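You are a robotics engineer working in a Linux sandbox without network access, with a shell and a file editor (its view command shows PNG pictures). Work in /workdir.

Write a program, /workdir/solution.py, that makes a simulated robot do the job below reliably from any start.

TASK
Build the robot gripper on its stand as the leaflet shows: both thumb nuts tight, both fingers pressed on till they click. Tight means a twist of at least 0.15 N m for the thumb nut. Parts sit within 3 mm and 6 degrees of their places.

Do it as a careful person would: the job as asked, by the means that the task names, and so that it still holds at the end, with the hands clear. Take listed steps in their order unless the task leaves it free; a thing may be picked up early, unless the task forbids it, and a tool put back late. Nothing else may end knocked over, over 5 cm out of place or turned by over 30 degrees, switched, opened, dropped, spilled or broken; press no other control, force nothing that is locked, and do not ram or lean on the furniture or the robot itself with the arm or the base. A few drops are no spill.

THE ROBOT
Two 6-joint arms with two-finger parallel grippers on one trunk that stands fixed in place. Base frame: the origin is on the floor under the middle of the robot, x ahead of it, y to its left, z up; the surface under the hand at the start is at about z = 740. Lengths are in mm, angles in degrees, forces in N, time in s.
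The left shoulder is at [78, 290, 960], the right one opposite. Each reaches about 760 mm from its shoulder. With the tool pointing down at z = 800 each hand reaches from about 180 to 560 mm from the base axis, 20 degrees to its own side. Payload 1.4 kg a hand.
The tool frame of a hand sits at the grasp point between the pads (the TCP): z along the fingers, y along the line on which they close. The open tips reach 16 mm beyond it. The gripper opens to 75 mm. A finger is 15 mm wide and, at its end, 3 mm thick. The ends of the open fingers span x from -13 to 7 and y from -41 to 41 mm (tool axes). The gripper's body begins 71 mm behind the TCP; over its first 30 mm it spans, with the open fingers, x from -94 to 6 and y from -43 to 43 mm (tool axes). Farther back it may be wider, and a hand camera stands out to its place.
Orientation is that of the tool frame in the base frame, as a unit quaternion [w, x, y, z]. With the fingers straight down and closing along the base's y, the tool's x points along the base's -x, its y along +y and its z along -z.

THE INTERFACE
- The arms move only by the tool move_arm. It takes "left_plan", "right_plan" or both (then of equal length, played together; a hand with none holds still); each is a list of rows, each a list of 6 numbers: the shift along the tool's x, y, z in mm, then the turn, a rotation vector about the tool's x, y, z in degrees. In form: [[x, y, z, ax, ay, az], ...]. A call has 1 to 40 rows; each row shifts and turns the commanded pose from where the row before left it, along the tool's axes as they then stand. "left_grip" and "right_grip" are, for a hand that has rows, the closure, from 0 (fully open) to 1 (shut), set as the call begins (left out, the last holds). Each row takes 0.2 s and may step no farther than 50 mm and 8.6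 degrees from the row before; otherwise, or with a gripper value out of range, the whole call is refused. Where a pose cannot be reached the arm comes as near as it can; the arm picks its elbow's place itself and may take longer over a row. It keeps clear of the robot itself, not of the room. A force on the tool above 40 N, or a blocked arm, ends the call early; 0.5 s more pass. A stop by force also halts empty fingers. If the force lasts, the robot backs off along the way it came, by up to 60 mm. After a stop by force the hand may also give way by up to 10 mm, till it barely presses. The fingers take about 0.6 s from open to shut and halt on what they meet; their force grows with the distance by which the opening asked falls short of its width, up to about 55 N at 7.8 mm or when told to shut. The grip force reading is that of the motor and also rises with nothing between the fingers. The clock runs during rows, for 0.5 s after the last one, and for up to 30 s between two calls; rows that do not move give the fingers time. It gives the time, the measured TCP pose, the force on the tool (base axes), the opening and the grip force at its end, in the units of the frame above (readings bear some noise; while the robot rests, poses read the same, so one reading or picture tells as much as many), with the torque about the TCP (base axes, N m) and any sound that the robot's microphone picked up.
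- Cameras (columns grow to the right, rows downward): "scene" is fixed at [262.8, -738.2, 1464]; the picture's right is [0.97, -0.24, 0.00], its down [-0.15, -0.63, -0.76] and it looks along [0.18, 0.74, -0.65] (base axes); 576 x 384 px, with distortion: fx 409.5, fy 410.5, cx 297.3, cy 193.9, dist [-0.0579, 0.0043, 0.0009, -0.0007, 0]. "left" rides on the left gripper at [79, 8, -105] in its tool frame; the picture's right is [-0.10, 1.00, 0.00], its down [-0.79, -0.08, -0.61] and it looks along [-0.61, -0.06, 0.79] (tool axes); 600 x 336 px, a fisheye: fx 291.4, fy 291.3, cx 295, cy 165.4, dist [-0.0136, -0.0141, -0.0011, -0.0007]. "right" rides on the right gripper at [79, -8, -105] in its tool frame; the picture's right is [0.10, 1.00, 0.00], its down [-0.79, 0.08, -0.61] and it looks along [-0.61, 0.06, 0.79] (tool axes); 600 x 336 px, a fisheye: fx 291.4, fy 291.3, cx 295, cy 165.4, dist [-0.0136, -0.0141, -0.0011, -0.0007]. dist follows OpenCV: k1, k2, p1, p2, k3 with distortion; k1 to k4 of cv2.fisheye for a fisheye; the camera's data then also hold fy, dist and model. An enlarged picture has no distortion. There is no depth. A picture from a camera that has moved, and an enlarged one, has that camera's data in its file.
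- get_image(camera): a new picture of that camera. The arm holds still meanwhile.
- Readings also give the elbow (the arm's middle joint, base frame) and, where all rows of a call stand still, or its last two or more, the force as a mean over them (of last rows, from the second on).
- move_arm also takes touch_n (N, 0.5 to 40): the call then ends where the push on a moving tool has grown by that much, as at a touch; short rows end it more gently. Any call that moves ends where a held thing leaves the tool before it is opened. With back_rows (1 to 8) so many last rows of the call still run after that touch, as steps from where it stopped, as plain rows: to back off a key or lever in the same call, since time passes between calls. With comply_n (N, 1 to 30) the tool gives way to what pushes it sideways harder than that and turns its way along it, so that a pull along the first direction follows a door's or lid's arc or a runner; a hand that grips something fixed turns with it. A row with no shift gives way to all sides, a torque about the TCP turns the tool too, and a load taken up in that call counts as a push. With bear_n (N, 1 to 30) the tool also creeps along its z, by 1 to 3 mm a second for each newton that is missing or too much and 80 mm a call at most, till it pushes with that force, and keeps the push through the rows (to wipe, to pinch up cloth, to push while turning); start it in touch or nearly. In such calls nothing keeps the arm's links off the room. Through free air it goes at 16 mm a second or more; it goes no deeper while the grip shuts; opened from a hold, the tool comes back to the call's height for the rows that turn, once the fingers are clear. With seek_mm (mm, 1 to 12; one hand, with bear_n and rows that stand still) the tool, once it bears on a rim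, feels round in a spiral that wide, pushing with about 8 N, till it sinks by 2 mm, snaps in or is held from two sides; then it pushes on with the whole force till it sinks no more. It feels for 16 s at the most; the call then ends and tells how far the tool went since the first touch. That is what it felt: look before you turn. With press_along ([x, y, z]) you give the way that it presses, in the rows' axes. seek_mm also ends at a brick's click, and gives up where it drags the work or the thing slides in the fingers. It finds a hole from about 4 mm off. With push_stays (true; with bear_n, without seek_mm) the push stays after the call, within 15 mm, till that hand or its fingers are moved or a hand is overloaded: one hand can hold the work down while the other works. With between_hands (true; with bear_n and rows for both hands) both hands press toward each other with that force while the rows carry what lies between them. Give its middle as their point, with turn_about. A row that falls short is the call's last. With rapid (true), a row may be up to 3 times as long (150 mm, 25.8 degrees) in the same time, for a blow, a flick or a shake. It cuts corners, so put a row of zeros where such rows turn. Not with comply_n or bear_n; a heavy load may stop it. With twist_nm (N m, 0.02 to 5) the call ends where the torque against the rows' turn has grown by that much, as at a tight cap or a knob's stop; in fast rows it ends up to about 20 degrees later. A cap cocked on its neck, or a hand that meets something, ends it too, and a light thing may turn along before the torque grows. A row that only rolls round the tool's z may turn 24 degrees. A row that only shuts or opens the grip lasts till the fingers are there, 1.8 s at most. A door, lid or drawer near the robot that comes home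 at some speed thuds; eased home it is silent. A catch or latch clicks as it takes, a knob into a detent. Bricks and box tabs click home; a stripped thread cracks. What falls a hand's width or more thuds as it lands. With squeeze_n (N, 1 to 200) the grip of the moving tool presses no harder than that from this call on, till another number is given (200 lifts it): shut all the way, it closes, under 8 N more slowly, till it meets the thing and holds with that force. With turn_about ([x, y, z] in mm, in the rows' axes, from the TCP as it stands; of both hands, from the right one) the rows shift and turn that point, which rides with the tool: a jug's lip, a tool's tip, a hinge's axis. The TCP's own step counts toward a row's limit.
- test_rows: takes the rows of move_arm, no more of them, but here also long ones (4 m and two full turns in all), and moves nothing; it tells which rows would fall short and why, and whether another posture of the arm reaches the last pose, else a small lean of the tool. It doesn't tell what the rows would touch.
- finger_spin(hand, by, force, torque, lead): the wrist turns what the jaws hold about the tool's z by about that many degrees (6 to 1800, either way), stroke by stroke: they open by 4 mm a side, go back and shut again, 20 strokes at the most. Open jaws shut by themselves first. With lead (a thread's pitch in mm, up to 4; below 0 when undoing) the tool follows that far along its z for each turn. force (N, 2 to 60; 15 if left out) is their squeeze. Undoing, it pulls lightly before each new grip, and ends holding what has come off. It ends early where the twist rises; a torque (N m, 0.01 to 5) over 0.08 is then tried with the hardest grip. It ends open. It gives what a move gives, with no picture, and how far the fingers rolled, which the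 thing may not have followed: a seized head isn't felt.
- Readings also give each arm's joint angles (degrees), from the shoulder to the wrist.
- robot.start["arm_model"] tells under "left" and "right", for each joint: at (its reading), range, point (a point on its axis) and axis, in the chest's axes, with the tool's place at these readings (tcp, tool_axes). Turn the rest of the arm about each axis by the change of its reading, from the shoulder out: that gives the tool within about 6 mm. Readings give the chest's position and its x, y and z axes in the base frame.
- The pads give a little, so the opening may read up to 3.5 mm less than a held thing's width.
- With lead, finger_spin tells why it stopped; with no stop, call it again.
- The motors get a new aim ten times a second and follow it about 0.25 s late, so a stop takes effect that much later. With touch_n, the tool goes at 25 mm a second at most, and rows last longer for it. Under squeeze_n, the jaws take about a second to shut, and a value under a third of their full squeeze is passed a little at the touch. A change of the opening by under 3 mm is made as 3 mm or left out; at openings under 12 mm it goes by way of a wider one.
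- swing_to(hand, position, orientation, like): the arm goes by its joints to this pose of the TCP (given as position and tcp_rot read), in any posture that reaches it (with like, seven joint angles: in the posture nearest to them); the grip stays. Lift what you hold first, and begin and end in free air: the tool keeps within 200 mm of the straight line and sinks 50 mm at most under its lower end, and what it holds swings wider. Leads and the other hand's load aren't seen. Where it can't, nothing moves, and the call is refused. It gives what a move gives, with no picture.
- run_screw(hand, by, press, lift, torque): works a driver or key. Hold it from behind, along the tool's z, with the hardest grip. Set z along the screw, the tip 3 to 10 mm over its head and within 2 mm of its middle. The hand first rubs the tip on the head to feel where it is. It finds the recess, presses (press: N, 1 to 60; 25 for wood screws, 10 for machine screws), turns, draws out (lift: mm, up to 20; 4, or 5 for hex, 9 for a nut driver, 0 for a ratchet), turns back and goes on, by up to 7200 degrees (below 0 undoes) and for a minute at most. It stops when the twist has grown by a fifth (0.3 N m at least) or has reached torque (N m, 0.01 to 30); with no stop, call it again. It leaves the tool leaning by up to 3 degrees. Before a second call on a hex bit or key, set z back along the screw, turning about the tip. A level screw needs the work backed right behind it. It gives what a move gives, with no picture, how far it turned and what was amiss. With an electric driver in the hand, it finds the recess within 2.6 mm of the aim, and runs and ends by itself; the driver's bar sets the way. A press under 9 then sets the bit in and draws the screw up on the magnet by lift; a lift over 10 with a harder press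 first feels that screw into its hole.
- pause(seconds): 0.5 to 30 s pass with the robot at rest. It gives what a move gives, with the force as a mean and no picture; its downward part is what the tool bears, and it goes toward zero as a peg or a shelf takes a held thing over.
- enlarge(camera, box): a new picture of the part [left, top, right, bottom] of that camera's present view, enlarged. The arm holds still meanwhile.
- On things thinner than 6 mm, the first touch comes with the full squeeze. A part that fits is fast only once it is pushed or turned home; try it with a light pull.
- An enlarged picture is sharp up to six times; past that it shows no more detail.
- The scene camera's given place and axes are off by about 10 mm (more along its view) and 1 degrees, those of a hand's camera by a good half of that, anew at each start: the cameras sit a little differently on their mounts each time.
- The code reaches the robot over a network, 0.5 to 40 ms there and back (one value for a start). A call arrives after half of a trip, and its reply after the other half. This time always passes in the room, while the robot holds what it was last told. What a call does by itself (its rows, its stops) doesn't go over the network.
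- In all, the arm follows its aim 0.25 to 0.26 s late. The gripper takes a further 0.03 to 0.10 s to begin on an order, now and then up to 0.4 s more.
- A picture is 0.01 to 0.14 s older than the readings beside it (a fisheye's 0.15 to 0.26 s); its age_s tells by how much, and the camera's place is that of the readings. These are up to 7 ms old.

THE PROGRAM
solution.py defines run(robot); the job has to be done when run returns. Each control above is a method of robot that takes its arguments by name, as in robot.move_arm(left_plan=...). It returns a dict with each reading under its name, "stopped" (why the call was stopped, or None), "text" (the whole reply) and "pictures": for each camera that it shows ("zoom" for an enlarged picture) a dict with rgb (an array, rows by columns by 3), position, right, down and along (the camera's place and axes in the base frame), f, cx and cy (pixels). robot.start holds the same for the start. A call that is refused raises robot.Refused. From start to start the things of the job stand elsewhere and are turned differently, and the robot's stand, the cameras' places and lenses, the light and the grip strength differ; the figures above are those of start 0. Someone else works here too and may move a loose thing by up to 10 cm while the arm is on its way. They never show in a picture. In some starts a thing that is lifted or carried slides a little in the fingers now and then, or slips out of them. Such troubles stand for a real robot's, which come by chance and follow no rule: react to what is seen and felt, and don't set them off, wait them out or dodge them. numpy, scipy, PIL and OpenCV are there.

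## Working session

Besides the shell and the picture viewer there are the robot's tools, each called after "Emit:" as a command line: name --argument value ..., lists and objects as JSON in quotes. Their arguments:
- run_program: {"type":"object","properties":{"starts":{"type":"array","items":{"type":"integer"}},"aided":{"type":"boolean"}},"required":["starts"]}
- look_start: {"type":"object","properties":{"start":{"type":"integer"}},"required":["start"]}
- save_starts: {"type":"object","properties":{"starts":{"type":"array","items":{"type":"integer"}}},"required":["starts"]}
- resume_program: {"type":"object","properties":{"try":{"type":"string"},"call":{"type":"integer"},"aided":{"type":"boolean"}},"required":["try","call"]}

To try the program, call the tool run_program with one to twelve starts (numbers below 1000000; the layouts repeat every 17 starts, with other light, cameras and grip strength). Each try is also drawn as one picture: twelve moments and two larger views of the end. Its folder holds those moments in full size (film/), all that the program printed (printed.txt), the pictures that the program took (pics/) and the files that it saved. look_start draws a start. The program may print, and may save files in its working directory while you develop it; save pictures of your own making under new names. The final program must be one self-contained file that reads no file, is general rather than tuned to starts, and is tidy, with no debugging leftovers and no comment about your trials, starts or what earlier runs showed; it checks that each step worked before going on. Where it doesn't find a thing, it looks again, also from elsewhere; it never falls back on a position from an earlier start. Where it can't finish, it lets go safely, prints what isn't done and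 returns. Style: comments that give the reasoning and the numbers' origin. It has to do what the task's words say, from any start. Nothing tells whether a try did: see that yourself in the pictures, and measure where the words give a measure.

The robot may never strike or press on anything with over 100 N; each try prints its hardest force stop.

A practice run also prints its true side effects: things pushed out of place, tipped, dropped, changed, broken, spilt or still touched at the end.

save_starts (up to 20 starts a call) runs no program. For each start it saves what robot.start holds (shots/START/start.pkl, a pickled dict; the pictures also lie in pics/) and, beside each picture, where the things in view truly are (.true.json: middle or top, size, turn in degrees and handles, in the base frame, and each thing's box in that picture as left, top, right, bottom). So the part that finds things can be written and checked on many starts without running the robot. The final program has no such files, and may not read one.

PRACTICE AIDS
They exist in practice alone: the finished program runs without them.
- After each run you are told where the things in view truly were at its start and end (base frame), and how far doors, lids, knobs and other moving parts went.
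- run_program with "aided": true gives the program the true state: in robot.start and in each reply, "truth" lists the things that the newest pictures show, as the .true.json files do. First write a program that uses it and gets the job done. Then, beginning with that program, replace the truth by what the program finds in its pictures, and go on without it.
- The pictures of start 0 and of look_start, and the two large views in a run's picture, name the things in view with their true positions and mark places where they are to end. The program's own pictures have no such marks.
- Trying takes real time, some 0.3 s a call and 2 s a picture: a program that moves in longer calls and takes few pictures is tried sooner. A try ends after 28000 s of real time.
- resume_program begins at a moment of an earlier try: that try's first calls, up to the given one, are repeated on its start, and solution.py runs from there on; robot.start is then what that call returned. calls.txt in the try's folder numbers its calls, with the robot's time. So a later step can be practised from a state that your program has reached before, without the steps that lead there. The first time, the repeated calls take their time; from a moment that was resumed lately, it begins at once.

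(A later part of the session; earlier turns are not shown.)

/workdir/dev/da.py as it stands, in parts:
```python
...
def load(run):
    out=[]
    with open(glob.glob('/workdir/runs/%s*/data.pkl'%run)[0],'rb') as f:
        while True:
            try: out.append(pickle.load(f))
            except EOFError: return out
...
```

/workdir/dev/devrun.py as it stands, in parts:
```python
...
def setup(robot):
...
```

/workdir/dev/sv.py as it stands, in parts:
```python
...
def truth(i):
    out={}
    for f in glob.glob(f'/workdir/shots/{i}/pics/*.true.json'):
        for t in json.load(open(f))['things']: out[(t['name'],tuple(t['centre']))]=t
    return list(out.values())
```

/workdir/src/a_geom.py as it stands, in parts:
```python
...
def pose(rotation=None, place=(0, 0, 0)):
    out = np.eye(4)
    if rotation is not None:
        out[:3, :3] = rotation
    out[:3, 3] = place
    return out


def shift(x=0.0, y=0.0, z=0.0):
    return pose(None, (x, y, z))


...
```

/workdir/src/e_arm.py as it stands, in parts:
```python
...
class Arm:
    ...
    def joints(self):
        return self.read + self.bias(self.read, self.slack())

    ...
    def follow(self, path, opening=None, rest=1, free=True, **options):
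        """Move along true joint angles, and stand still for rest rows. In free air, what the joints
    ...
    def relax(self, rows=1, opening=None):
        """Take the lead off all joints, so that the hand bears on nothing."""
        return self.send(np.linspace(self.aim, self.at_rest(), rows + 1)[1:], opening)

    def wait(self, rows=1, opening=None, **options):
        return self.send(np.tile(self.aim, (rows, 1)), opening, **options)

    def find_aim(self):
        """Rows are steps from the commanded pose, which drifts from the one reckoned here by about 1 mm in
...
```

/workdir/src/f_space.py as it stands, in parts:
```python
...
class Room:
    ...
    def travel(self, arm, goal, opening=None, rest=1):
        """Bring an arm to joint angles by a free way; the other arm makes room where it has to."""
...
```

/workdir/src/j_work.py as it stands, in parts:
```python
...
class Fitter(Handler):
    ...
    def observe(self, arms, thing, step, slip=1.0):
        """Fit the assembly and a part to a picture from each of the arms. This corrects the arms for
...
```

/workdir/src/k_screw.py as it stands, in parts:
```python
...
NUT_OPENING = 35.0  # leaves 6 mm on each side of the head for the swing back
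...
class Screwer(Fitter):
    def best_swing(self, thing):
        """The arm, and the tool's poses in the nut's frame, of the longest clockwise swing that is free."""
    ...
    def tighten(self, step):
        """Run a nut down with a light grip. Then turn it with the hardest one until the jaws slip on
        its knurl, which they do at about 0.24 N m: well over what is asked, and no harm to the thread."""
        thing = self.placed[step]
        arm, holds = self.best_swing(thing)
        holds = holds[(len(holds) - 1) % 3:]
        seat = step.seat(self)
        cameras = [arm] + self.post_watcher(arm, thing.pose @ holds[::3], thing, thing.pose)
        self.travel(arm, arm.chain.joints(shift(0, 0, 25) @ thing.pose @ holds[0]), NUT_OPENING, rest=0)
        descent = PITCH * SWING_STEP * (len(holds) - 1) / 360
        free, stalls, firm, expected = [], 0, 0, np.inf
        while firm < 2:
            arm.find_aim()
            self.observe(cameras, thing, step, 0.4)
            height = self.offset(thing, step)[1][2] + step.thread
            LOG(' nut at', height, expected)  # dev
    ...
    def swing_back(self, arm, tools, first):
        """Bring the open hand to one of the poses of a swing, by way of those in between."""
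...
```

```bash
cd /workdir; cat src/c_chain.py src/b_fit.py; cat dev/wrap.py dev/lg.sh dev/rs.sh dev/ck.py; tail -25 runs/034_start25/printed.txt | cut -c1-220
```

```text
from b_fit import *
from copy import copy


# ----------------------------------------------------------------------------------------------
# The arm's kinematics. Joint angles are six numbers in degrees; arrays of them are taken as well.
# ----------------------------------------------------------------------------------------------

JOINTS = [0, 1, 3, 4, 5, 6]  # of the seven angles in a reading, the third belongs to no joint


def spin(axis, degrees):
    """Rotation matrices about the x, y or z axis (0, 1, 2) for an array of angles."""
    a = np.radians(degrees)
    out = np.zeros(np.shape(a) + (3, 3))
    i, j = (axis + 1) % 3, (axis + 2) % 3
    out[..., axis, axis] = 1
    out[..., i, i] = out[..., j, j] = np.cos(a)
    out[..., j, i] = np.sin(a)
    out[..., i, j] = -out[..., j, i]
    return out


def poses(rotations, places):
    out = np.zeros(np.broadcast_shapes(rotations.shape[:-2], np.shape(places)[:-1]) + (4, 4))
    out[..., :3, :3], out[..., :3, 3], out[..., 3, 3] = rotations, places, 1
    return out


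class Chain:
    """An upright swivel, three parallel hinges, and two wrist axes that meet in a point. The
    lengths are taken from the robot's own arm model."""

    def __init__(self, model, chest):
        point, axis = np.array(model["point"], float)[JOINTS] + chest, np.array(model["axis"], float)[JOINTS]
        at = np.array(model["at"], float)[JOINTS]
        self.limits = np.array(model["range"], float)[JOINTS]
        self.sign = np.sign(axis[0, 2])  # the left arm mirrors the right one
        self.foot = np.r_[point[0, :2], point[1, 2]]
        self.shoulder = norm(point[1] - self.foot)
        self.upper, self.fore = norm(point[2] - point[1]), norm(point[3] - point[2])
        self.crank = at[1] + at[2] - np.degrees(np.arccos((point[3, 2] - point[2, 2]) / self.fore))
        wrist = point[4] + axis[4] * (axis[4] @ (point[5] - point[4]))
        self.neck = norm(wrist - point[3])
        self.hand = np.array(model["tool_axes"], float) @ (np.array(model["tcp"]) + chest - wrist)
        self.tilt = np.eye(3)

    def moved(self, T):
        chain = copy(self)
        chain.foot, chain.tilt = apply(T, self.foot), T[:3, :3] @ self.tilt
        return chain

    def as_built(self, offset, tilt):
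        """The same arm with its foot shifted and tilted, and with the lengths that pictures bear out."""
        chain = self.moved(about(self.foot, np.r_[offset, tilt, 0]))
        chain.upper, chain.fore, chain.neck = self.upper - 0.3, self.fore - 0.44, self.neck + 0.14
        chain.hand = self.hand + [-0.6, 0.2, -2.2]
        return chain

    def links(self, q):
        """Places of shoulder, elbow, wrist hinge and wrist point, and the rotations after joints 1, 4, 5, 6."""
        q = np.asarray(q, float)
        swivel = self.tilt @ spin(2, self.sign * q[..., 0])
        pitches = np.cumsum(q[..., 1:4], -1) - [0, self.crank, 0]
        places = [self.foot + self.shoulder * swivel[..., 0]]
        for k, length in enumerate((self.upper, self.fore, self.neck)):
            a = np.radians(pitches[..., k, None])
            places.append(places[-1] + length * (np.sin(a) * swivel[..., 0] + np.cos(a) * swivel[..., 2]))
        pitched = swivel @ spin(1, pitches[..., 2])
        nodded = pitched @ spin(0, self.sign * (q[..., 4] - 90))
        return places, (swivel, pitched, nodded, nodded @ spin(2, self.sign * q[..., 5]))

    def tool(self, q):
        places, turns = self.links(q)
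        return poses(turns[3], places[3] + turns[3] @ self.hand)

    def jacobian(self, q, point=None):
        """Shift (mm) of the TCP or another point and turn (degrees), in base axes, for each degree of each joint."""
        places, turns = self.links(q)
        axes = np.array([self.sign * turns[0][:, 2]] + [turns[0][:, 1]] * 3
                        + [self.sign * turns[1][:, 0], self.sign * turns[2][:, 2]])
        point = places[3] + turns[3] @ self.hand if point is None else point
        arms = point - np.array([self.foot] + places + places[3:])
        return np.vstack([np.radians(np.cross(axes, arms)).T, axes.T])

    def joints(self, T):
        """Joint angles, elbow up, for tool poses; NaN where the arm is too short."""
        R = self.tilt.T @ T[..., :3, :3]
        wrist = (T[..., :3, 3] - self.foot) @ self.tilt - R @ self.hand
        azimuth = np.degrees(np.arctan2(wrist[..., 1], wrist[..., 0]))
        R = spin(2, -azimuth) @ R
        nod = -np.degrees(np.arcsin(np.clip(R[..., 1, 2], -1, 1)))
        pitch = np.degrees(np.arctan2(R[..., 0, 2], R[..., 2, 2])) % 360
        roll = np.degrees(np.arctan2(R[..., 1, 0], R[..., 1, 1]))
        r = norm(wrist[..., :2]) - self.shoulder - self.neck * np.sin(np.radians(pitch))
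        z = wrist[..., 2] - self.neck * np.cos(np.radians(pitch))
        cos = (r * r + z * z - self.upper ** 2 - self.fore ** 2) / (2 * self.upper * self.fore)
        bend = np.arccos(np.where(np.abs(cos) <= 1, cos, np.nan))
        rise = np.degrees(np.arctan2(r, z) - np.arctan2(self.fore * np.sin(bend), self.upper + self.fore * cos))
        elbow = np.degrees(bend) + self.crank
        return np.stack([self.sign * azimuth, rise, elbow, pitch - rise - elbow,
                         90 + self.sign * nod, self.sign * roll], -1)

    def margin(self, q):
        """Degrees to the nearest joint limit, or to a stretched elbow; far below zero out of reach."""
        low = np.maximum(self.limits[:, 0], [-np.inf, -np.inf, self.crank + 15, -np.inf, -np.inf, -np.inf])
        return np.nan_to_num(np.minimum(q - low, self.limits[:, 1] - q).min(-1), nan=-999.0)
from a_geom import *
from functools import cached_property


# ----------------------------------------------------------------------------------------------
# Pictures, and the fitting of models to their edges.
# ----------------------------------------------------------------------------------------------

# Brightness, strength of colour and hue (degrees) against the table's grey: the ranges that take in
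# about nine tenths of the pixels of each material, in light and in shade.
ANY = (-999, 999)
TINTS = {"orange": (ANY, (0.5, 9), (-20, 12)), "brass": (ANY, (0.6, 9), (12, 30)), "wood": (ANY, (0.3, 1.7), (4, 24)),
         "green": (ANY, (0.3, 9), (28, 140)), "blue": (ANY, (0.4, 9), (155, 205)), "navy": (ANY, (0.4, 9), (155, 205)),
         "black": ((-9, -0.7), (0, 0.9), ANY), "steel": ((-1.6, 9), (0, 0.5), ANY), "slate": ((-1.8, 0), (0, 0.25), ANY),
         "cream": ((-1, 9), (0, 0.35), ANY), "bright": ((-1.2, 9), (0, 0.35), ANY), "white": ((0.25, 9), (0, 0.35), ANY),
         "glare": ((0.4, 9), ANY, ANY), "table": ((-0.75, 0.22), (0, 0.2), ANY)}


class Picture:
    """An enlarged picture, which is a plain pinhole view. Its frame: x right, y down, z along."""

    def __init__(self, data):
        self.rgb = np.asarray(data["rgb"])
        self.f, self.centre = float(data["f"]), np.array([data["cx"], data["cy"]], float)
        self.size = np.array(self.rgb.shape[1::-1])
        self.told = camera_pose(data)
        self.grey = None  # the bare table's colour, as this camera shows it

    def pixels(self, points):
        return self.f * points[..., :2] / np.maximum(points[..., 2:], 1.0) + self.centre

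    def rays(self, pixels):
        flat = (np.asarray(pixels, float) - self.centre) / self.f
        return np.concatenate([flat, np.ones(flat.shape[:-1] + (1,))], -1)

    def holds(self, pixels, margin=3):
        return ((pixels >= margin) & (pixels < self.size - 1 - margin)).all(-1)

    @cached_property
    def slopes(self):
        """Colour gradients, in units of the picture's grain. A logarithm evens out light and shade."""
        image = self.rgb.astype(np.float32)
        image = cv2.GaussianBlur(np.log(image + 0.35 * image.mean() + 4), (0, 0), 0.9)
        dx, dy = cv2.Scharr(image, -1, 1, 0) / 32, cv2.Scharr(image, -1, 0, 1) / 32
        grain = max(float(np.median(np.sqrt((dx * dx + dy * dy).sum(-1)))), 0.004)
        return dx / grain, dy / grain

    @cached_property
    def logs(self):
        """Logarithms of brightness, of red over blue, and of green over both."""
        logs = np.log(cv2.GaussianBlur(self.rgb.astype(np.float32), (0, 0), 1.0) + 6)
        return logs @ np.array([[1, 1, 1], [3, 0, -3], [-1.5, 3, -1.5]], np.float32).T / 3

    @cached_property
    def tints(self):
        """For each tint, the pixels that could have it."""
        light, red, green = np.moveaxis(self.logs - self.grey.astype(np.float32), -1, 0)
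        values = light, np.hypot(red, green), (np.degrees(np.arctan2(green, red)) + 90) % 360 - 90
        return {name: np.all([(v >= low) & (v <= high) for v, (low, high) in zip(values, ranges)], 0)
                for name, ranges in TINTS.items()}


def camera_pose(data):
    axes = np.array([data["right"], data["down"], data["along"]], float).T
    return pose(Rotation.from_matrix(axes).as_matrix(), data["position"])


def sample(image, pixels):
    pixels = pixels.astype(np.float32)
    return cv2.remap(image, pixels[..., 0], pixels[..., 1], cv2.INTER_LINEAR, borderMode=cv2.BORDER_CONSTANT)


def visible_edges(picture, model, T, others=(), spacing=5.0):
    """A model's edge points that the picture shows, about spacing pixels apart, with their normals
    in the picture. T is the model's pose in the camera; others are (model, pose) that may hide it."""
    eye = inv(T)[:3, 3]
    points, along = model.lines(eye)
    seen = apply(T, points)
    pixels = picture.pixels(seen)
    tangent = picture.pixels(seen + EDGE_STEP * along @ T[:3, :3].T) - pixels
    length = norm(tangent)
    marks = np.floor(np.cumsum(np.minimum(length, spacing)) / spacing + 1e-6)
    keep = np.flatnonzero((np.diff(marks, prepend=0) > 0) & picture.holds(pixels) & (seen[:, 2] > 20))
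    reach = 1 - 0.4 / norm(seen[keep])
    clear = model.hit(eye, points[keep] - eye)[0] > reach
    for other, where in others:
        back = inv(where)
        clear &= other.hit(back[:3, 3], seen[keep] @ back[:3, :3].T)[0] > reach
    keep = keep[clear]
    return points[keep], unit(tangent[keep])[:, ::-1] * [1, -1]


def edge_profiles(picture, pixels, normals, reach):
    """Edge strength across each model edge, from -reach to reach pixels."""
    steps = np.arange(-reach - 1, reach + 2)
    tangents = normals[:, ::-1] * [-1, 1]
    line = pixels[:, None] + steps[:, None] * normals[:, None]
    dx, dy = (sum(sample(g, line + s * tangents[:, None]) for s in (-1.7, 0, 1.7)) / 3 for g in picture.slopes)
    nx, ny = (normals[:, i, None, None].astype(np.float32) for i in (0, 1))
    across, slant = norm(dx * nx + dy * ny), norm(dx * ny - dy * nx)
    return across, slant


def edge_marks(picture, pixels, normals, reach):
    """Candidate edges across each model edge: offsets in pixels, and a belief from 0 to 1."""
    across, slant = edge_profiles(picture, pixels, normals, reach)
    before, here, after = across[:, :-2], across[:, 1:-1], across[:, 2:]
    peak = (here > before) & (here >= after)
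    offset = np.arange(-reach, reach + 1) + 0.5 * (after - before) / np.maximum(2 * here - before - after, 1e-6) * peak
    strength = np.maximum(here - 2.2 * slant[:, 1:-1] - 1.0, 0)
    belief = peak * strength / (strength + 3.0)
    best = np.argsort(-belief, 1)[:, :6]
    return np.take_along_axis(offset, best, 1), np.take_along_axis(belief, best, 1)


class Fit:
    """What fit() found: parameters, their covariance, and per term the count of visible edge points
    and the share of them that lie on an edge of the picture."""

    def __init__(self, values, covariance, counts, shares):
        self.values, self.covariance, self.counts, self.shares = values, covariance, counts, shares
        self.spread = np.sqrt(np.diag(covariance))
        self.share = float(np.dot(counts, shares) / max(1, sum(counts)))


def fit(terms, places, spread, reaches=(14, 7, 3), spacing=5.0):
    """Fit parameters so that model edges fall on picture edges.

    terms: (picture, model, what may hide it) each; places(values) gives each term's pose in its
    camera. spread: how far each parameter is expected to lie from zero. Each edge point is drawn to
    all picture edges within its reach by a weight that narrows step by step, so that a wrong
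    neighbour does not hold it."""
    spread = np.asarray(spread, float)
    values, prior = np.zeros(len(spread)), np.diag(spread ** -2.0)
    edges, moved = None, 0.0
    for reach in reaches:
        now = places(values)
        if edges is None or moved > 5:
            edges, moved = [visible_edges(*term[:2], T, term[2], spacing) for term, T in zip(terms, now)], 0.0
        counts = [len(points) for points, _ in edges]
        if not any(counts):
            return Fit(values, np.diag(spread ** 2), counts, [0.0] * len(terms))
        nudged = np.array([places(values + 1e-3 * e) for e in np.eye(len(values))])
        rows, marks = [], []
        for k, ((picture, _, _), (points, normals)) in enumerate(zip(terms, edges)):
            if len(points):
                pixels = picture.pixels(apply(now[k], points))
                others = picture.pixels(np.swapaxes(nudged[:, k, :3, :3] @ points.T + nudged[:, k, :3, 3:], 1, 2))
                rows.append(((others - pixels) * normals).sum(-1).T / 1e-3)
                marks.append(edge_marks(picture, pixels, normals, reach))
        rows, (offsets, beliefs) = np.vstack(rows), (np.vstack(v) for v in zip(*marks))
        step = np.zeros(len(values))
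        for width in np.repeat(np.geomspace(reach / 2, max(0.7, reach / 6), 4), 3):
            weight = beliefs * np.exp(-0.5 * ((offsets - (rows @ step)[:, None]) / width) ** 2)
            total = weight.sum(1)
            aim = (weight * offsets).sum(1) / np.maximum(total, 1e-9)
            # Neighbouring points err alike, so each counts as a tenth of a measurement.
            trust = 0.1 * total / (total + 0.15) / width ** 2
            information = rows.T @ (rows * trust[:, None]) + prior
            step = np.linalg.solve(information, rows.T @ (trust * aim) - prior @ values)
        values, moved = values + step, moved + np.abs(rows @ step).max()
    on_edge = np.minimum(1.5 * (beliefs * np.exp(-0.5 * ((offsets - (rows @ step)[:, None]) / 1.2) ** 2)).max(1), 1)
    shares = [float(s.mean()) if len(s) else 0.0 for s in np.split(on_edge, np.cumsum(counts)[:-1])]
    return Fit(values, np.linalg.inv(information), counts, shares)


def best_shift(picture, solids, reach, others=(), coarse=3):
    """Slide the edges of (model, pose in the camera) pairs over the picture by up to reach pixels.
    Gives the turn about the camera that brings them to the best match, and that match from 0 to 1."""
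    edges = [visible_edges(picture, model, T, [s for s in (*solids, *others) if s[1] is not T], 7.0) for model, T in solids]
    points = np.vstack([apply(T, points) for (points, _), (_, T) in zip(edges, solids)])
    normals = np.vstack([normals for _, normals in edges])
    if len(points) < 8:
        return np.eye(4), 0.0
    maps = direction_maps(picture, coarse)
    r = int(reach / coarse) + 1
    padded = np.pad(maps, ((0, 0), (r, r), (r, r)))
    cells = np.minimum((picture.pixels(points) / coarse).astype(int), np.array(maps.shape[:0:-1]) - 1)
    bins = np.round(np.arctan2(normals[:, 1], normals[:, 0]) / np.pi * len(maps)).astype(int) % len(maps)
    total = np.zeros((2 * r + 1, 2 * r + 1), np.float32)
    for (u, v), b in zip(cells, bins):
        total += padded[b, v:v + 2 * r + 1, u:u + 2 * r + 1]
    v, u = np.unravel_index(total.argmax(), total.shape)
    middle = points.mean(0)
    a, b = unit(middle), unit(picture.rays(picture.pixels(middle) + coarse * np.array([u - r, v - r])))
    return pose(turn(np.degrees(np.cross(a, b)))), float(total.max() / len(points))


def direction_maps(picture, coarse, count=12):
    """For each of count directions, a shrunk map of where the picture has edges that face that way."""
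    cache = picture.__dict__.setdefault("_maps", {})
    if coarse not in cache:
        dx, dy = picture.slopes
        xx, yy, xy = (cv2.blur((a * b).sum(-1), (3, 3)) for a, b in ((dx, dx), (dy, dy), (dx, dy)))
        strength = np.maximum(np.sqrt(np.hypot(xx - yy, 2 * xy)) - 2.0, 0)
        strength /= strength + 3.0
        angle = np.arctan2(2 * xy, xx - yy) / 2
        maps = []
        for k in range(count):
            one = strength * np.maximum(np.cos(2 * (angle - k * np.pi / count)), 0) ** 6
            one = cv2.dilate(one, np.ones((coarse, coarse), np.uint8))[coarse // 2::coarse, coarse // 2::coarse]
            maps.append(cv2.GaussianBlur(one, (0, 0), 0.6))
        cache[coarse] = np.array(maps)
    return cache[coarse]
import sys,time,json,traceback; sys.path[:0]=['/workdir/src','/workdir/dev']
from devlog import *
import ck
class Counted:
    """counts the calls and keeps the robot's time for the log"""
    def __init__(s,r,n=0): s.r=r; s.start=r.start; s.Refused=r.Refused; S.n=n; S.f=open('log.txt','w'); s.truth=r.start.get('truth')
    def __getattr__(s,name):
        f=getattr(s.r,name)
        def g(**k):
            S.n+=1
            out=f(**k); S.t=out.get('t',S.t)
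            if out.get('truth'): s.truth=out['truth']
            if out.get('stopped'): LOG('STOP',name,out['stopped'])
            extra=[l for l in out.get('text','').split('\n') if not l.startswith(('t:','left_','right_','chest ','stopped:','left joints allow','right joints allow'))]
            if extra and name!='enlarge': LOG('TEXT',extra)
            return out
        return g
def checkpoint(c,name):
    ck.dump((S.n,c),'ck_%s.pkl'%name,c.robot); LOG('checkpoint',name,'cpu',time.process_time())
# lg.sh run [from] [to] [grep -v pattern]
f=$(ls -d /workdir/runs/$1*/ | head -1)log.txt
awk -v a=${2:-0} -v b=${3:-99999} '($1+0>=a && $1+0<=b) || $1+0==0' $f | grep -v -E "${4:-ZZZZ}" | sed -E 's/ +/ /g; s/\[ /[/g; s/-?0\. ( |\])/0\1/g; s/\. /  /g; s/ +/ /g; s/ \]/]/g; s/^ //' | cut -c1-230
# usage: rs.sh run ckname until  -> sets cfg, prints the call number
cd /workdir; echo "{\"resume\":\"/workdir/runs/$1/ck_$2.pkl\",\"until\":$3}" > dev/cfg.json; grep "checkpoint $2 " runs/$1/log.txt
"""pickling that keeps the identity of module-level kinds and models"""
import pickle, sys
def table():
    import d_shapes as D
    t={}
    for n,v in vars(D).items():
        if isinstance(v,D.Kind) and n.isupper(): t[n]=v; t.setdefault(n+'.model',v.model)
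        elif isinstance(v,D.Model) and n.isupper(): t[n]=v
    G=sys.modules.get('i_grasp')
    for k,st in enumerate(G.STEPS if G else ()): t['step%d'%k]=st
    return t
def dump(obj,fn,robot=None):
    import d_shapes as D
    ids={id(v):k for k,v in reversed(list(table().items()))}
    class P(pickle.Pickler):
        def persistent_id(self,o):
            if robot is not None and o is robot: return 'robot'
            return ids.get(id(o))
    with open(fn,'wb') as f: P(f).dump(obj)
def load(fn,robot=None):
    t=table(); t['robot']=robot
    class U(pickle.Unpickler):
        def persistent_load(self,k): return t[k]
    with open(fn,'rb') as f: return U(f).load()
```

```bash
cd /workdir; sh dev/lg.sh 034 465 999 'nudge|gate' | tail -40; tail -5 runs/034_start25/calls.txt | cut -c1-400; cat src/devlog.py; sed -n 1,110p src/a_geom.py
```

```text
466 598.5 dip to -2.00 [0.03 -0.13 0.54 -0.33 -0.41 0] [3.2 6.9 -0.5]
468 598.5 observe [thum:125/0.41 stand:112/0.66 rack:85/0.48 cove:195/0.79 deck:47/0.55 thum:47/0.72 stand:165/0.66 shel:114/0.78 pini:38/0.66 cove:295/0.78 deck:227/0.80 rack:80/0.61] [-0 -0 -0.6 -0 0.1 0 0.2 -0.2 0 -0 -0 -0 0.3 
468 598.5 down [0.21 -0.15 -0.01 0.25 0.05 0]
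473 602.7 observe [thum:126/0.45 stand:125/0.69 rack:25/0.38 cove:196/0.88 deck:34/0.67 thum:110/0.79 stand:147/0.66 shel:114/0.79 rack:41/0.61 pini:37/0.67 cove:312/0.79 deck:237/0.79 rack:76/0.68] [-0 1 0.4 0 -0.1 0 0.2 -0.1 0 -
473 602.7 SEATED thumb nut [0.27 -0.05 0.05 0.52 0.11 0]
473 602.7 swing left 222.00 5.00
474 608.1 watcher True 3676 94 365.15 0.70 0.73
478 614.6 observe [thum:165/0.55 shel:27/0.98 rack:107/0.24 cove:266/0.85 deck:83/0.57 thum:97/0.78 stand:70/0.46 rack:118/0.66 pini:49/0.49 cove:278/0.83 rack:136/0.63] [0.2 -0.3 0.5 -0.3 0.4 -0.1 0.3 -2.5 0.8 -0.2 0.3 -0.2 -0.1 
478 614.6 nut at 6.11 inf
479 616.2 TEXT [left hand out of reach, approached as far as the arm can: row 2 (row 2: joint 6 at its end (1 is at the shoulder); short by 8.0 mm and 14.0 degrees)]
480 617.5 TEXT [left hand out of reach, approached as far as the arm can: row 1 (row 1: joint 6 at its end (1 is at the shoulder); short by 8.0 mm and 15.0 degrees)]
480 617.5 stroke 22 21.00 -0.07 [0 0 0 0 0 0.]
481 618.8 Traceback (most recent call last):
File "/workdir/dev/devrun.py", line 31, in run
if step.thread: c.tighten(step)
~~~~~~~~~^^^^^^
File "/workdir/src/k_screw.py", line 72, in tighten
twist = self.stroke(arm, tools, 200 if down or stalls > 1 else 22, 1 if down else 3)
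File "/workdir/src/k_screw.py", line 45, in stroke
raise Halt("the %s hand lost the thumb nut" % arm.side)
e_arm.Halt: the left hand lost the thumb nut

477 614.6 s enlarge
478 614.7 s enlarge
479 616.2 s move_arm
480 617.5 s move_arm
481 618.8 s move_arm
import numpy as np, pickle, os
np.set_printoptions(precision=2,suppress=True,linewidth=200)
class S: f=None; t=0; n=0; k=0
def fmt(x):
    if isinstance(x,(float,np.floating)): return '%.2f'%x
    if isinstance(x,(list,tuple)): return '['+' '.join(fmt(v) for v in x)+']'
    return str(x)
def LOG(*a):
    if S.f: print('%4d %6.1f'%(S.n,S.t),*[fmt(x) for x in a],file=S.f,flush=True)
def KEEP(name,picture,solids):
    """store a picture with its fitted models for later viewing"""
    if not S.f: return
    import cv2, ck
    S.k+=1; os.makedirs('k',exist_ok=True)
    d=dict(jpg=cv2.imencode('.jpg',picture.rgb[...,::-1],[1,95])[1],f=picture.f,centre=picture.centre,pose=picture.pose,grey=picture.grey,width=picture.arm.width,mount=picture.arm.mount(),solids=solids)
    ck.dump(d,'k/%04d_%d_%s.pkl'%(S.n,S.k,name.replace(' ','_')))
def DATA(name,**k):
    if S.f: pickle.dump((name,S.n,S.t,k),open('data.pkl','ab'))
import cv2
import numpy as np
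from scipy.spatial import ConvexHull
from scipy.spatial.transform import Rotation

cv2.setNumThreads(1)
from devlog import LOG, KEEP, DATA  # dev


# ----------------------------------------------------------------------------------------------
# Poses: 4 x 4 matrices, in mm. Small changes are six numbers: a shift (mm) and a turn (degrees).
# ----------------------------------------------------------------------------------------------

def turn(vector):
    """Rotation matrix of a rotation vector in degrees."""
    return cv2.Rodrigues(np.radians(np.asarray(vector, float)))[0]


def turn_of(matrix):
    """Rotation vector in degrees of a rotation matrix."""
    m = matrix
    v = np.array([m[2, 1] - m[1, 2], m[0, 2] - m[2, 0], m[1, 0] - m[0, 1]]) / 2
    sin, cos = np.sqrt(v @ v), (m[0, 0] + m[1, 1] + m[2, 2] - 1) / 2
    if cos < -0.9:
        return Rotation.from_matrix(m[:3, :3]).as_rotvec(degrees=True)
    return np.degrees(v * (np.arctan2(sin, cos) / sin if sin > 1e-9 else 1.0))


def rot_x(degrees):
    return turn([degrees, 0, 0])


def rot_y(degrees):
    return turn([0, degrees, 0])


def rot_z(degrees):
    return turn([0, 0, degrees])


def pose(rotation=None, place=(0, 0, 0)):
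    out = np.eye(4)
    if rotation is not None:
        out[:3, :3] = rotation
    out[:3, 3] = place
    return out


def shift(x=0.0, y=0.0, z=0.0):
    return pose(None, (x, y, z))


def inv(T):
    return pose(T[:3, :3].T, -T[:3, :3].T @ T[:3, 3])


def delta(six):
    return pose(turn(six[3:6]), six[:3])


def about(point, six):
    """A small change whose turn is about a point."""
    R = turn(six[3:6])
    return pose(R, point + six[:3] - R @ point)


def delta_of(T):
    return np.concatenate([T[:3, 3], turn_of(T)])


def apply(T, points):
    return np.asarray(points, float) @ T[:3, :3].T + T[:3, 3]


def norm(v):
    return np.sqrt(np.sum(np.square(v), axis=-1))


def unit(v):
    return v / np.maximum(norm(v), 1e-12)[..., None]


def wrap(degrees, period=360.0):
    return (degrees + period / 2) % period - period / 2


def heading(T):
    """Direction of a frame's x axis in the ground plane, in degrees."""
    return np.degrees(np.arctan2(T[1, 0], T[0, 0]))


def lean(T):
    """Angle of a frame's z axis from the upright, in degrees."""
    return np.degrees(np.arccos(np.clip(T[2, 2], -1, 1)))


# ----------------------------------------------------------------------------------------------
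# Solid models: unions of convex pieces, less convex holes.
# ----------------------------------------------------------------------------------------------

EDGE_STEP = 0.7  # mm between the points that stand for an edge


class Hull:
    """A convex piece given by its corners."""

    def __init__(self, corners, tint=None, drawn=True):
        self.corners, self.tint, self.drawn = np.array(corners, float), tint, drawn
        self.hull = ConvexHull(self.corners)
        planes = self.hull.equations
```

```bash
cd /workdir; python - <<'E'
import re
p='src/k_screw.py'; s=open(p).read()
s=s.replace("""        thing = self.placed[step]
        arm, holds = self.best_swing(thing)
        holds = holds[(len(holds) - 1) % 3:]
        seat = step.seat(self)
""","""        thing, seat = self.placed[step], step.seat(self)
        thing.pose = seat
        arm, holds = self.best_swing(thing)
        holds = holds[(len(holds) - 1) % 3:]
""")
open(p,'w').write(s)
E
cat dev/cfg.json; cat solution.py
```

```text
{"resume":"/workdir/runs/028_start25/ck_9.pkl","until":11}
import sys; sys.path[:0]=['/workdir/src','/workdir/dev']
from devrun import run
```

Emit:
resume_program --try "028_start25" --call 437

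```text
start 25: the program ran to its end; ended at 938 s after 210 calls; force stops 0; side effects: none; picture: runs/035_start25/film.png
truly, at the start (base frame, mm): gear motor middle [534.0, -172.0, 769.0], turned -170.0 degrees; driver board middle [439.0, 147.0, 764.0], turned -88.0 degrees; capacitor middle [504.0, -28.0, 755.0], turned -115.0 degrees; gripper shell middle [441.0, 347.0, 763.0], turned -47.0 degrees; guide deck middle [308.0, 395.0, 748.0], turned -96.0 degrees; brass pinion middle [536.0, 126.0, 750.0], turned 58.0 degrees; slotted cover middle [602.0, -343.0, 761.0], turned -121.0 degrees; toothed rack middle [203.0, 375.0, 757.0], turned 107.0 degrees; finger pad middle [210.0, -438.0, 753.0], turned -43.0 degrees; toothed rack middle [386.0, 102.0, 757.0], turned -90.0 degrees; finger pad middle [427.0, -443.0, 753.0], turned 40.0 degrees; camera mast middle [441.0, 97.0, 776.0], turned -88.0 degrees; wrist camera middle [276.0, -363.0, 752.0], turned 160.0 degrees; thumb nut middle [266.0, -202.0, 749.0], turned -112.0 degrees; gripper finger middle [241.0, 4.0, 748.0], turned 53.0 degrees; thumb nut middle [444.0, -137.0, 749.0], turned -41.0 degrees
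truly, at the end (base frame, mm): gear motor middle [414.0, -45.0, 808.0], turned 102.0 degrees; gripper shell middle [415.0, -45.0, 799.0], turned -90.0 degrees; guide deck middle [414.0, -44.0, 830.0], turned 90.0 degrees; brass pinion middle [414.0, -45.0, 838.0], turned 39.0 degrees; slotted cover middle [415.0, -45.0, 841.0], turned -90.0 degrees; toothed rack middle [432.0, -61.0, 845.0], turned 90.0 degrees; finger pad middle [210.0, -438.0, 753.0], turned -43.0 degrees; toothed rack middle [396.0, -29.0, 845.0], turned -90.0 degrees; finger pad middle [427.0, -443.0, 753.0], turned 40.0 degrees; camera mast middle [441.0, 97.0, 776.0], turned -87.0 degrees; wrist camera middle [276.0, -363.0, 752.0], turned 160.0 degrees; thumb nut middle [415.0, -106.0, 853.0], turned 17.0 degrees; gripper finger middle [241.0, 4.0, 748.0], turned 53.0 degrees; thumb nut middle [415.0, 16.0, 853.0], turned 155.0 degrees; gripper finger middle [368.0, -230.0, 748.0], turned -69.0 degrees; board holder middle [440.0, 123.0, 749.0], turned -87.0 degrees
```

```bash
cd /workdir; sh dev/lg.sh 035 473 999 'nudge|gate|observe' | tail -70; cat runs/035_start25/printed.txt | head; ls runs/035_start25
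```

```text
479 607.6 SEATED thumb nut [0.25 -0.11 0.02 0.29 0.19 0]
479 607.6 swing left 222.00 5.00
480 613.2 watcher True 3680 97 364.66 0.65 0.73
484 619.6 nut at 6.15 inf
486 625.9 stroke 22 20.60 0.09 [-0.36 -1.7 0.29 0.75 0.54 -0.99]
489 634.5 stroke 22 20.80 0.08 [-0.28 -1.43 0.18 0.88 0.36 -1.07]
492 643.1 stroke 22 21.00 0.07 [-0.29 -1.55 0.3 0.7 0.65 -1.11]
496 645.0 nut at 4.25 4.35
498 652.7 stroke 22 21.10 0.07 [-0.27 -1.36 0.04 1.15 0.48 -1.19]
501 661.2 stroke 22 20.80 0.07 [-0.27 -1.82 0.84 0.38 0.49 -1.28]
504 669.7 stroke 22 20.60 0.06 [-0.24 -1.54 0.39 0.78 0.64 -1.17]
508 671.7 nut at 2.43 2.45
510 679.4 stroke 22 20.80 0.03 [-0.22 -1.86 0.86 0.48 0.07 -0.98]
513 687.9 stroke 22 20.60 0.07 [-0.24 -1.73 0.47 0.76 0.48 -0.88]
516 695.9 stroke 22 21.00 0.08 [-0.26 -1.62 0.55 0.56 0.47 -0.99]
520 697.9 nut at 0.73 0.63
522 705.6 stroke 22 21.00 0.09 [-0.17 -1.73 0.63 0.6 0.5 -1.14]
526 707.6 nut at 0.17 0.13
528 714.5 stroke 200 20.60 0.24 [-0.21 -1.95 1.08 0.31 0.63 -2.2]
532 716.0 nut at 0.04 0.13
534 722.7 stroke 200 20.60 0.27 [-0.13 -1.66 0.56 0.8 0.74 -2.15]
536 725.9 checkpoint 10 cpu 16.95
536 725.9 plan thumb nut@[265, -204, 747]/0.99 0.59 [[r [265 -204.] 22 10 0.36] [r seat 22 10 0.23]]
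539 731.8 hover 0.45 [-0.88 0.6 5.97 0.04 -0.07 -0.01]
541 733.9 at grip 0.42 [-0.51 1.13 0.56 0.18 -0.2 0.03]
542 736.6 shut 20.60 22.00 32.00
544 738.4 in hand 0.28 [-0.29 -0.1 0.58 -0.23 -2.46 -0.03] 20.60
544 738.4 plan thumb nut@[266, -202, 747]/0.99 0.53 [[r seat 22 13 0.53]]
544 738.4 watcher False 3128 1 252.75 1.00 0.48
555 758.6 dip to -2.00 [-0.32 0.73 -1.79 -0.34 0.16 0] [5.2 6.4 0.2]
556 758.6 down [-0.8 0.81 -3.37 -0.43 0.25 0]
560 762.6 SEATED thumb nut [0.22 -0.2 -0.45 0.22 -0.21 0]
560 762.6 swing right 234.00 0.00
562 772.5 watcher True 3262 55 372.86 0.50 -0.10
566 778.7 nut at 6.20 inf
568 785.2 stroke 22 20.60 0.08 [0.12 -1.25 0.12 -0.03 -0.13 1.26]
571 794.2 stroke 22 20.60 0.08 [0.18 -1.55 0.69 -0.7 -0.13 1.15]
574 803.2 stroke 22 20.60 0.06 [0.13 -1.55 0.71 -0.73 -0.13 1.2]
578 804.6 nut at 4.54 4.25
580 812.7 stroke 22 20.60 0.10 [0.32 -1.65 0.53 -0.26 -1.07 1.14]
583 821.6 stroke 22 20.60 0.05 [0.26 -1.63 0.82 -0.74 -1.39 1.08]
586 830.5 stroke 22 20.60 0.08 [0.31 -2.08 1.3 -1.09 -1.17 1.38]
590 832.5 nut at 2.89 2.59
592 840.6 stroke 22 20.60 0.08 [0.33 -1.48 0.46 -0.06 -0.68 1.37]
595 849.0 stroke 22 20.60 0.08 [0.39 -1.6 0.69 -0.51 -1.01 1.15]
598 857.9 stroke 22 20.60 0.09 [0.28 -1.48 0.6 -0.36 -1.08 1.17]
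602 859.9 nut at 1.24 0.94
604 867.9 stroke 22 20.60 0.10 [0.09 -1.48 0.38 -0.1 0.3 1.18]
607 876.3 stroke 22 20.60 0.15 [0.11 -1.53 0.77 -0.72 0.02 1.47]
611 878.3 nut at 0.46 -0.06
613 886.6 stroke 22 20.60 0.13 [0.23 -1.13 0.17 -0.19 -0.08 1.35]
617 888.5 nut at 0.44 -0.19
619 896.6 stroke 200 20.30 0.58 [0.27 -1.34 0.51 0.06 -1.27 3.6]
623 898.6 nut at 0.42 -0.21
625 906.6 stroke 200 20.30 0.54 [0.23 -1.32 0.41 0.17 -1.39 3.29]
629 908.6 nut at 0.44 -0.23
631 916.7 stroke 200 20.30 0.49 [0.19 -1.45 0.66 -0.1 -1.42 3.2]
635 918.1 nut at 0.48 -0.21
637 926.2 stroke 200 20.30 0.46 [0.13 -1.5 0.82 -0.37 -1.39 2.99]
641 927.7 nut at 0.48 -0.17
643 935.7 stroke 200 20.30 0.38 [0.25 -1.29 0.48 0.01 -1.32 2.92]
647 937.7 nut at 0.49 -0.17
647 937.7 Traceback (most recent call last):
File "/workdir/dev/devrun.py", line 31, in run
if step.thread: c.tighten(step)
~~~~~~~~~^^^^^^
File "/workdir/src/k_screw.py", line 66, in tighten
raise Stuck("a thumb nut won't get tight")
i_grasp.Stuck: a thumb nut won't get tight

calls.txt
ck_10.pkl
data.pkl
film
film.png
k
log.txt
pics
printed.txt
solution.py
```

View /workdir/runs/035_start25/film.png

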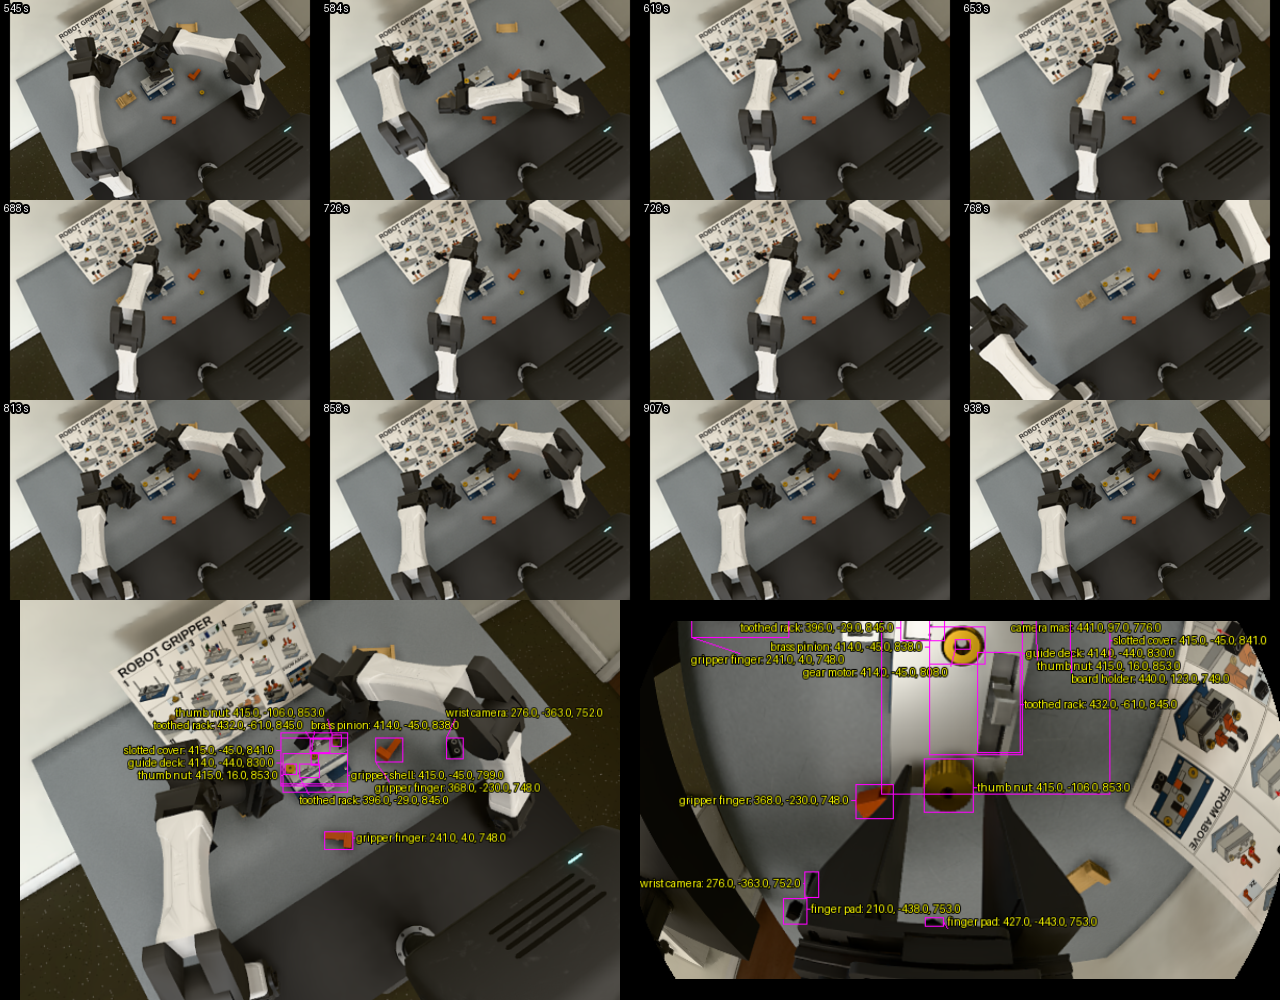

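```bash
cd /workdir; cat > dev/exp1.py <<'E'
from devrun import *
def run(robot):
    c,cfg=setup(robot)
    def nut():
        return [(np.round(t.get('middle',t.get('top')),2).tolist(),t.get('turn')) for t in (c.robot.truth if isinstance(c.robot.truth,list) else c.robot.truth['things']) if 'nut' in str(t.get('name'))]
    try:
        step=STEPS[9]; thing=c.placed[step]; seat=step.seat(c); thing.pose=seat
        arm,holds=c.best_swing(thing); holds=holds[(len(holds)-1)%3:]
        c.travel(arm,arm.chain.joints(shift(0,0,25)@seat@holds[-16]),NUT_OPENING,rest=0)
        thing.pose=seat@shift(0,0,-6)
        arm.find_aim(); c.observe([arm],thing,step,0.4); LOG(str(c.robot.truth)[:600])
        for lim,dz in ((0.15,0),(0.25,0),(0.35,0),(0.5,0),(0.5,-2.5),(0.5,2.5),(0.5,-5)):
            thing.pose=seat@shift(0,0,-6+dz)
            tools=thing.pose@holds[-16:]
            c.swing_back(arm,tools,0)
            arm.wait(5,0,squeeze_n=200)
            m0=arm.moment.copy()
            ok=arm.follow(arm.chain.joints(tools[1:]),0,rest=0,free=False,twist_nm=lim)
            LOG('lim',lim,dz,ok,m0,arm.moment,arm.force,arm.aim-arm.read,arm.width,arm.reply['left_grasp_force'],arm.read[5])
            arm.find_aim() if arm.lost_aim else None
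            arm.relax(opening=NUT_OPENING)
            thing.pose=seat@shift(0,0,-6)
            c.observe([arm],thing,step,0.4)
            LOG(nut())
    except Exception: LOG(traceback.format_exc())
E
sh dev/rs.sh 035_start25 10 11; sed -i 's/from devrun/from exp1/' solution.py; python -c "
import json;d=json.load(open('/workdir/shots/0/'+[f for f in __import__('os').listdir('/workdir/shots/0') if f.endswith('true.json')][0])) if any(f.endswith('true.json') for f in __import__('os').listdir('/workdir/shots/0')) else None;print(str(d)[:500])"; ls shots/0 shots/0/pics
```

```text
 536  725.9 checkpoint 10 cpu 16.95
None
shots/0:
pics
start.pkl

shots/0/pics:
000_left.json
000_left.png
000_left.true.json
000_right.json
000_right.png
000_right.true.json
000_scene.json
000_scene.png
000_scene.true.json
```

```bash
cd /workdir; head -c 600 shots/0/pics/000_left.true.json
```

```text
{"time_s": 0.0, "things": [{"name": "gear motor", "centre": [417.0, 171.0, 769.0], "size": [30.0, 30.0, 58.0], "yaw": 158.0, "tilt": 0, "foot_top_z": [740.0, 798.0], "box": [312, 110, 338, 144]}, {"name": "driver board", "centre": [565.0, 219.0, 764.0], "size": [8.0, 34.0, 36.0], "yaw": -102.0, "tilt": 2, "foot_top_z": [746.0, 782.0], "box": [358, 192, 366, 218]}, {"name": "capacitor", "centre": [284.0, 62.0, 755.0], "size": [16.0, 16.0, 30.0], "yaw": 88.0, "tilt": 0, "foot_top_z": [740.0, 770.0], "box": [211, 34, 230, 52]}, {"name": "gripper shell", "centre": [556.0, 348.0, 763.0], "size": [1
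```

```bash
cd /workdir; python - <<'E'
p='dev/exp1.py'; s=open(p).read()
s=s.replace("""[(np.round(t.get('middle',t.get('top')),2).tolist(),t.get('turn')) for""","""[(t['centre'],t['yaw']) for""").replace("; LOG(str(c.robot.truth)[:600])","; LOG(nut())")
open(p,'w').write(s)
E
```

```text
(no output)
```

Emit:
resume_program --try "035_start25" --call 536 --aided true

```text
start 25: the program ran to its end; ended at 792 s after 45 calls; force stops 0; side effects: none; picture: runs/036_start25/film.png
truly, at the start (base frame, mm): gear motor middle [534.0, -172.0, 769.0], turned -170.0 degrees; driver board middle [439.0, 147.0, 764.0], turned -88.0 degrees; capacitor middle [504.0, -28.0, 755.0], turned -115.0 degrees; gripper shell middle [441.0, 347.0, 763.0], turned -47.0 degrees; guide deck middle [308.0, 395.0, 748.0], turned -96.0 degrees; brass pinion middle [536.0, 126.0, 750.0], turned 58.0 degrees; slotted cover middle [602.0, -343.0, 761.0], turned -121.0 degrees; toothed rack middle [203.0, 375.0, 757.0], turned 107.0 degrees; finger pad middle [210.0, -438.0, 753.0], turned -43.0 degrees; toothed rack middle [386.0, 102.0, 757.0], turned -90.0 degrees; finger pad middle [427.0, -443.0, 753.0], turned 40.0 degrees; camera mast middle [441.0, 97.0, 776.0], turned -88.0 degrees; wrist camera middle [276.0, -363.0, 752.0], turned 160.0 degrees; thumb nut middle [266.0, -202.0, 749.0], turned -112.0 degrees; gripper finger middle [241.0, 4.0, 748.0], turned 53.0 degrees; thumb nut middle [444.0, -137.0, 749.0], turned -41.0 degrees
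truly, at the end (base frame, mm): gripper shell middle [415.0, -45.0, 799.0], turned -90.0 degrees; guide deck middle [414.0, -44.0, 830.0], turned 90.0 degrees; brass pinion middle [414.0, -45.0, 838.0], turned 39.0 degrees; slotted cover middle [415.0, -45.0, 842.0], turned -90.0 degrees; toothed rack middle [432.0, -61.0, 845.0], turned 90.0 degrees; finger pad middle [210.0, -438.0, 753.0], turned -43.0 degrees; toothed rack middle [396.0, -29.0, 845.0], turned -90.0 degrees; finger pad middle [427.0, -443.0, 753.0], turned 40.0 degrees; camera mast middle [441.0, 97.0, 776.0], turned -87.0 degrees; wrist camera middle [276.0, -363.0, 752.0], turned 160.0 degrees; thumb nut middle [266.0, -202.0, 749.0], turned -112.0 degrees; gripper finger middle [241.0, 4.0, 748.0], turned 53.0 degrees; thumb nut middle [415.0, 16.0, 853.0], turned 151.0 degrees; gripper finger middle [368.0, -230.0, 748.0], turned -69.0 degrees; board holder middle [440.0, 123.0, 749.0], turned -87.0 degrees; gripper leaflet middle [701.0, 20.0, 873.0], turned -87.0 degrees
```

```bash
cd /workdir; sh dev/lg.sh 036 473 999 'nudge|gate|observe' | tail -70
```

```text
536 0.0 swing left 234.00 0.00
539 730.6 [[[266.00 -202.00 749.00] -112.00] [[415.00 16.00 853.00] 155.00]]
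542 735.7 STOP move_arm stopped in row 3 (left hand): the torque grew by the amount asked; the commanded pose is now the measured one
542 735.7 TEXT [stopped in row 3 (left hand): the torque grew by the amount asked; the commanded pose is now the measured one]
542 735.7 lim 0.15 0 False [0.17 -0.09 0.05] [-0.06 0.1 -0.27] [-7.6 7.6 -3.7] [0 0 0 0 0 0.] 20.30 53.30 -30.01
545 738.1 [[[266.00 -202.00 749.00] -112.00] [[415.00 16.00 853.00] 155.00]]
548 743.0 STOP move_arm stopped in row 4 (left hand): the torque grew by the amount asked; the commanded pose is now the measured one
548 743.0 TEXT [stopped in row 4 (left hand): the torque grew by the amount asked; the commanded pose is now the measured one]
548 743.0 lim 0.25 0 False [0.05 -0.17 -0.12] [-0.12 0.07 -0.23] [-8.2 8.3 -3] [0 0 0 0 0 0.] 20.30 54.50 -30.80
551 745.0 [[[266.00 -202.00 749.00] -112.00] [[415.00 16.00 853.00] 155.00]]
554 750.1 STOP move_arm stopped in row 4 (left hand): the torque grew by the amount asked; the commanded pose is now the measured one
554 750.1 TEXT [stopped in row 4 (left hand): the torque grew by the amount asked; the commanded pose is now the measured one]
554 750.1 lim 0.35 0 False [0.15 -0.06 -0.09] [-0.04 0.12 -0.15] [-6.2 7.6 -2.9] [0 0 0 0 0 0.] 20.30 53.80 -33.02
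557 752.2 [[[266.00 -202.00 749.00] -112.00] [[415.00 16.00 853.00] 155.00]]
560 761.2 STOP move_arm stopped in row 15 (left hand): the torque grew by the amount asked; the commanded pose is now the measured one
560 761.2 TEXT [stopped in row 15 (left hand): the torque grew by the amount asked; the commanded pose is now the measured one]
560 761.2 lim 0.50 0 False [0.04 -0.03 -0.13] [0.28 0.14 -0.22] [-3.5 4.6 -2.1] [0 0 0 0 0 0.] 20.60 53.60 -95.71
563 762.7 [[[266.00 -202.00 749.00] -112.00] [[415.00 16.00 853.00] 154.00]]
566 771.4 STOP move_arm stopped in row 15 (left hand): the torque grew by the amount asked; the commanded pose is now the measured one
566 771.4 TEXT [stopped in row 15 (left hand): the torque grew by the amount asked; the commanded pose is now the measured one]
566 771.4 lim 0.50 -2.50 False [-0.06 0.06 -0.09] [0.29 0.16 -0.17] [-2.7 3.5 -2.2] [0 0 0 0 0 0.] 20.60 53.80 -95.80
569 773.4 [[[266.00 -202.00 749.00] -112.00] [[415.00 16.00 853.00] 153.00]]
572 780.3 STOP move_arm stopped in row 10 (left hand): the torque grew by the amount asked; the commanded pose is now the measured one
572 780.3 TEXT [stopped in row 10 (left hand): the torque grew by the amount asked; the commanded pose is now the measured one]
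572 780.3 lim 0.50 2.50 False [-0.05 0.04 -0.06] [0.14 0.24 -0.2] [-4.4 3.8 -1.8] [0 0 0 0 0 0.] 20.60 53.70 -67.03
575 782.2 [[[266.00 -202.00 749.00] -112.00] [[415.00 16.00 853.00] 152.00]]
578 790.8 STOP move_arm stopped in row 16 (left hand): the torque grew by the amount asked; the commanded pose is now the measured one
578 790.8 TEXT [stopped in row 16 (left hand): the torque grew by the amount asked; the commanded pose is now the measured one]
578 790.8 lim 0.50 -5 False [-0.13 0.04 -0.06] [0.14 0.03 -0.24] [-5.5 6.2 -3.3] [0 0 0 0 0 0.] 20.80 54.10 -98.63
581 792.3 [[[266.00 -202.00 749.00] -112.00] [[415.00 16.00 853.00] 151.00]]
```

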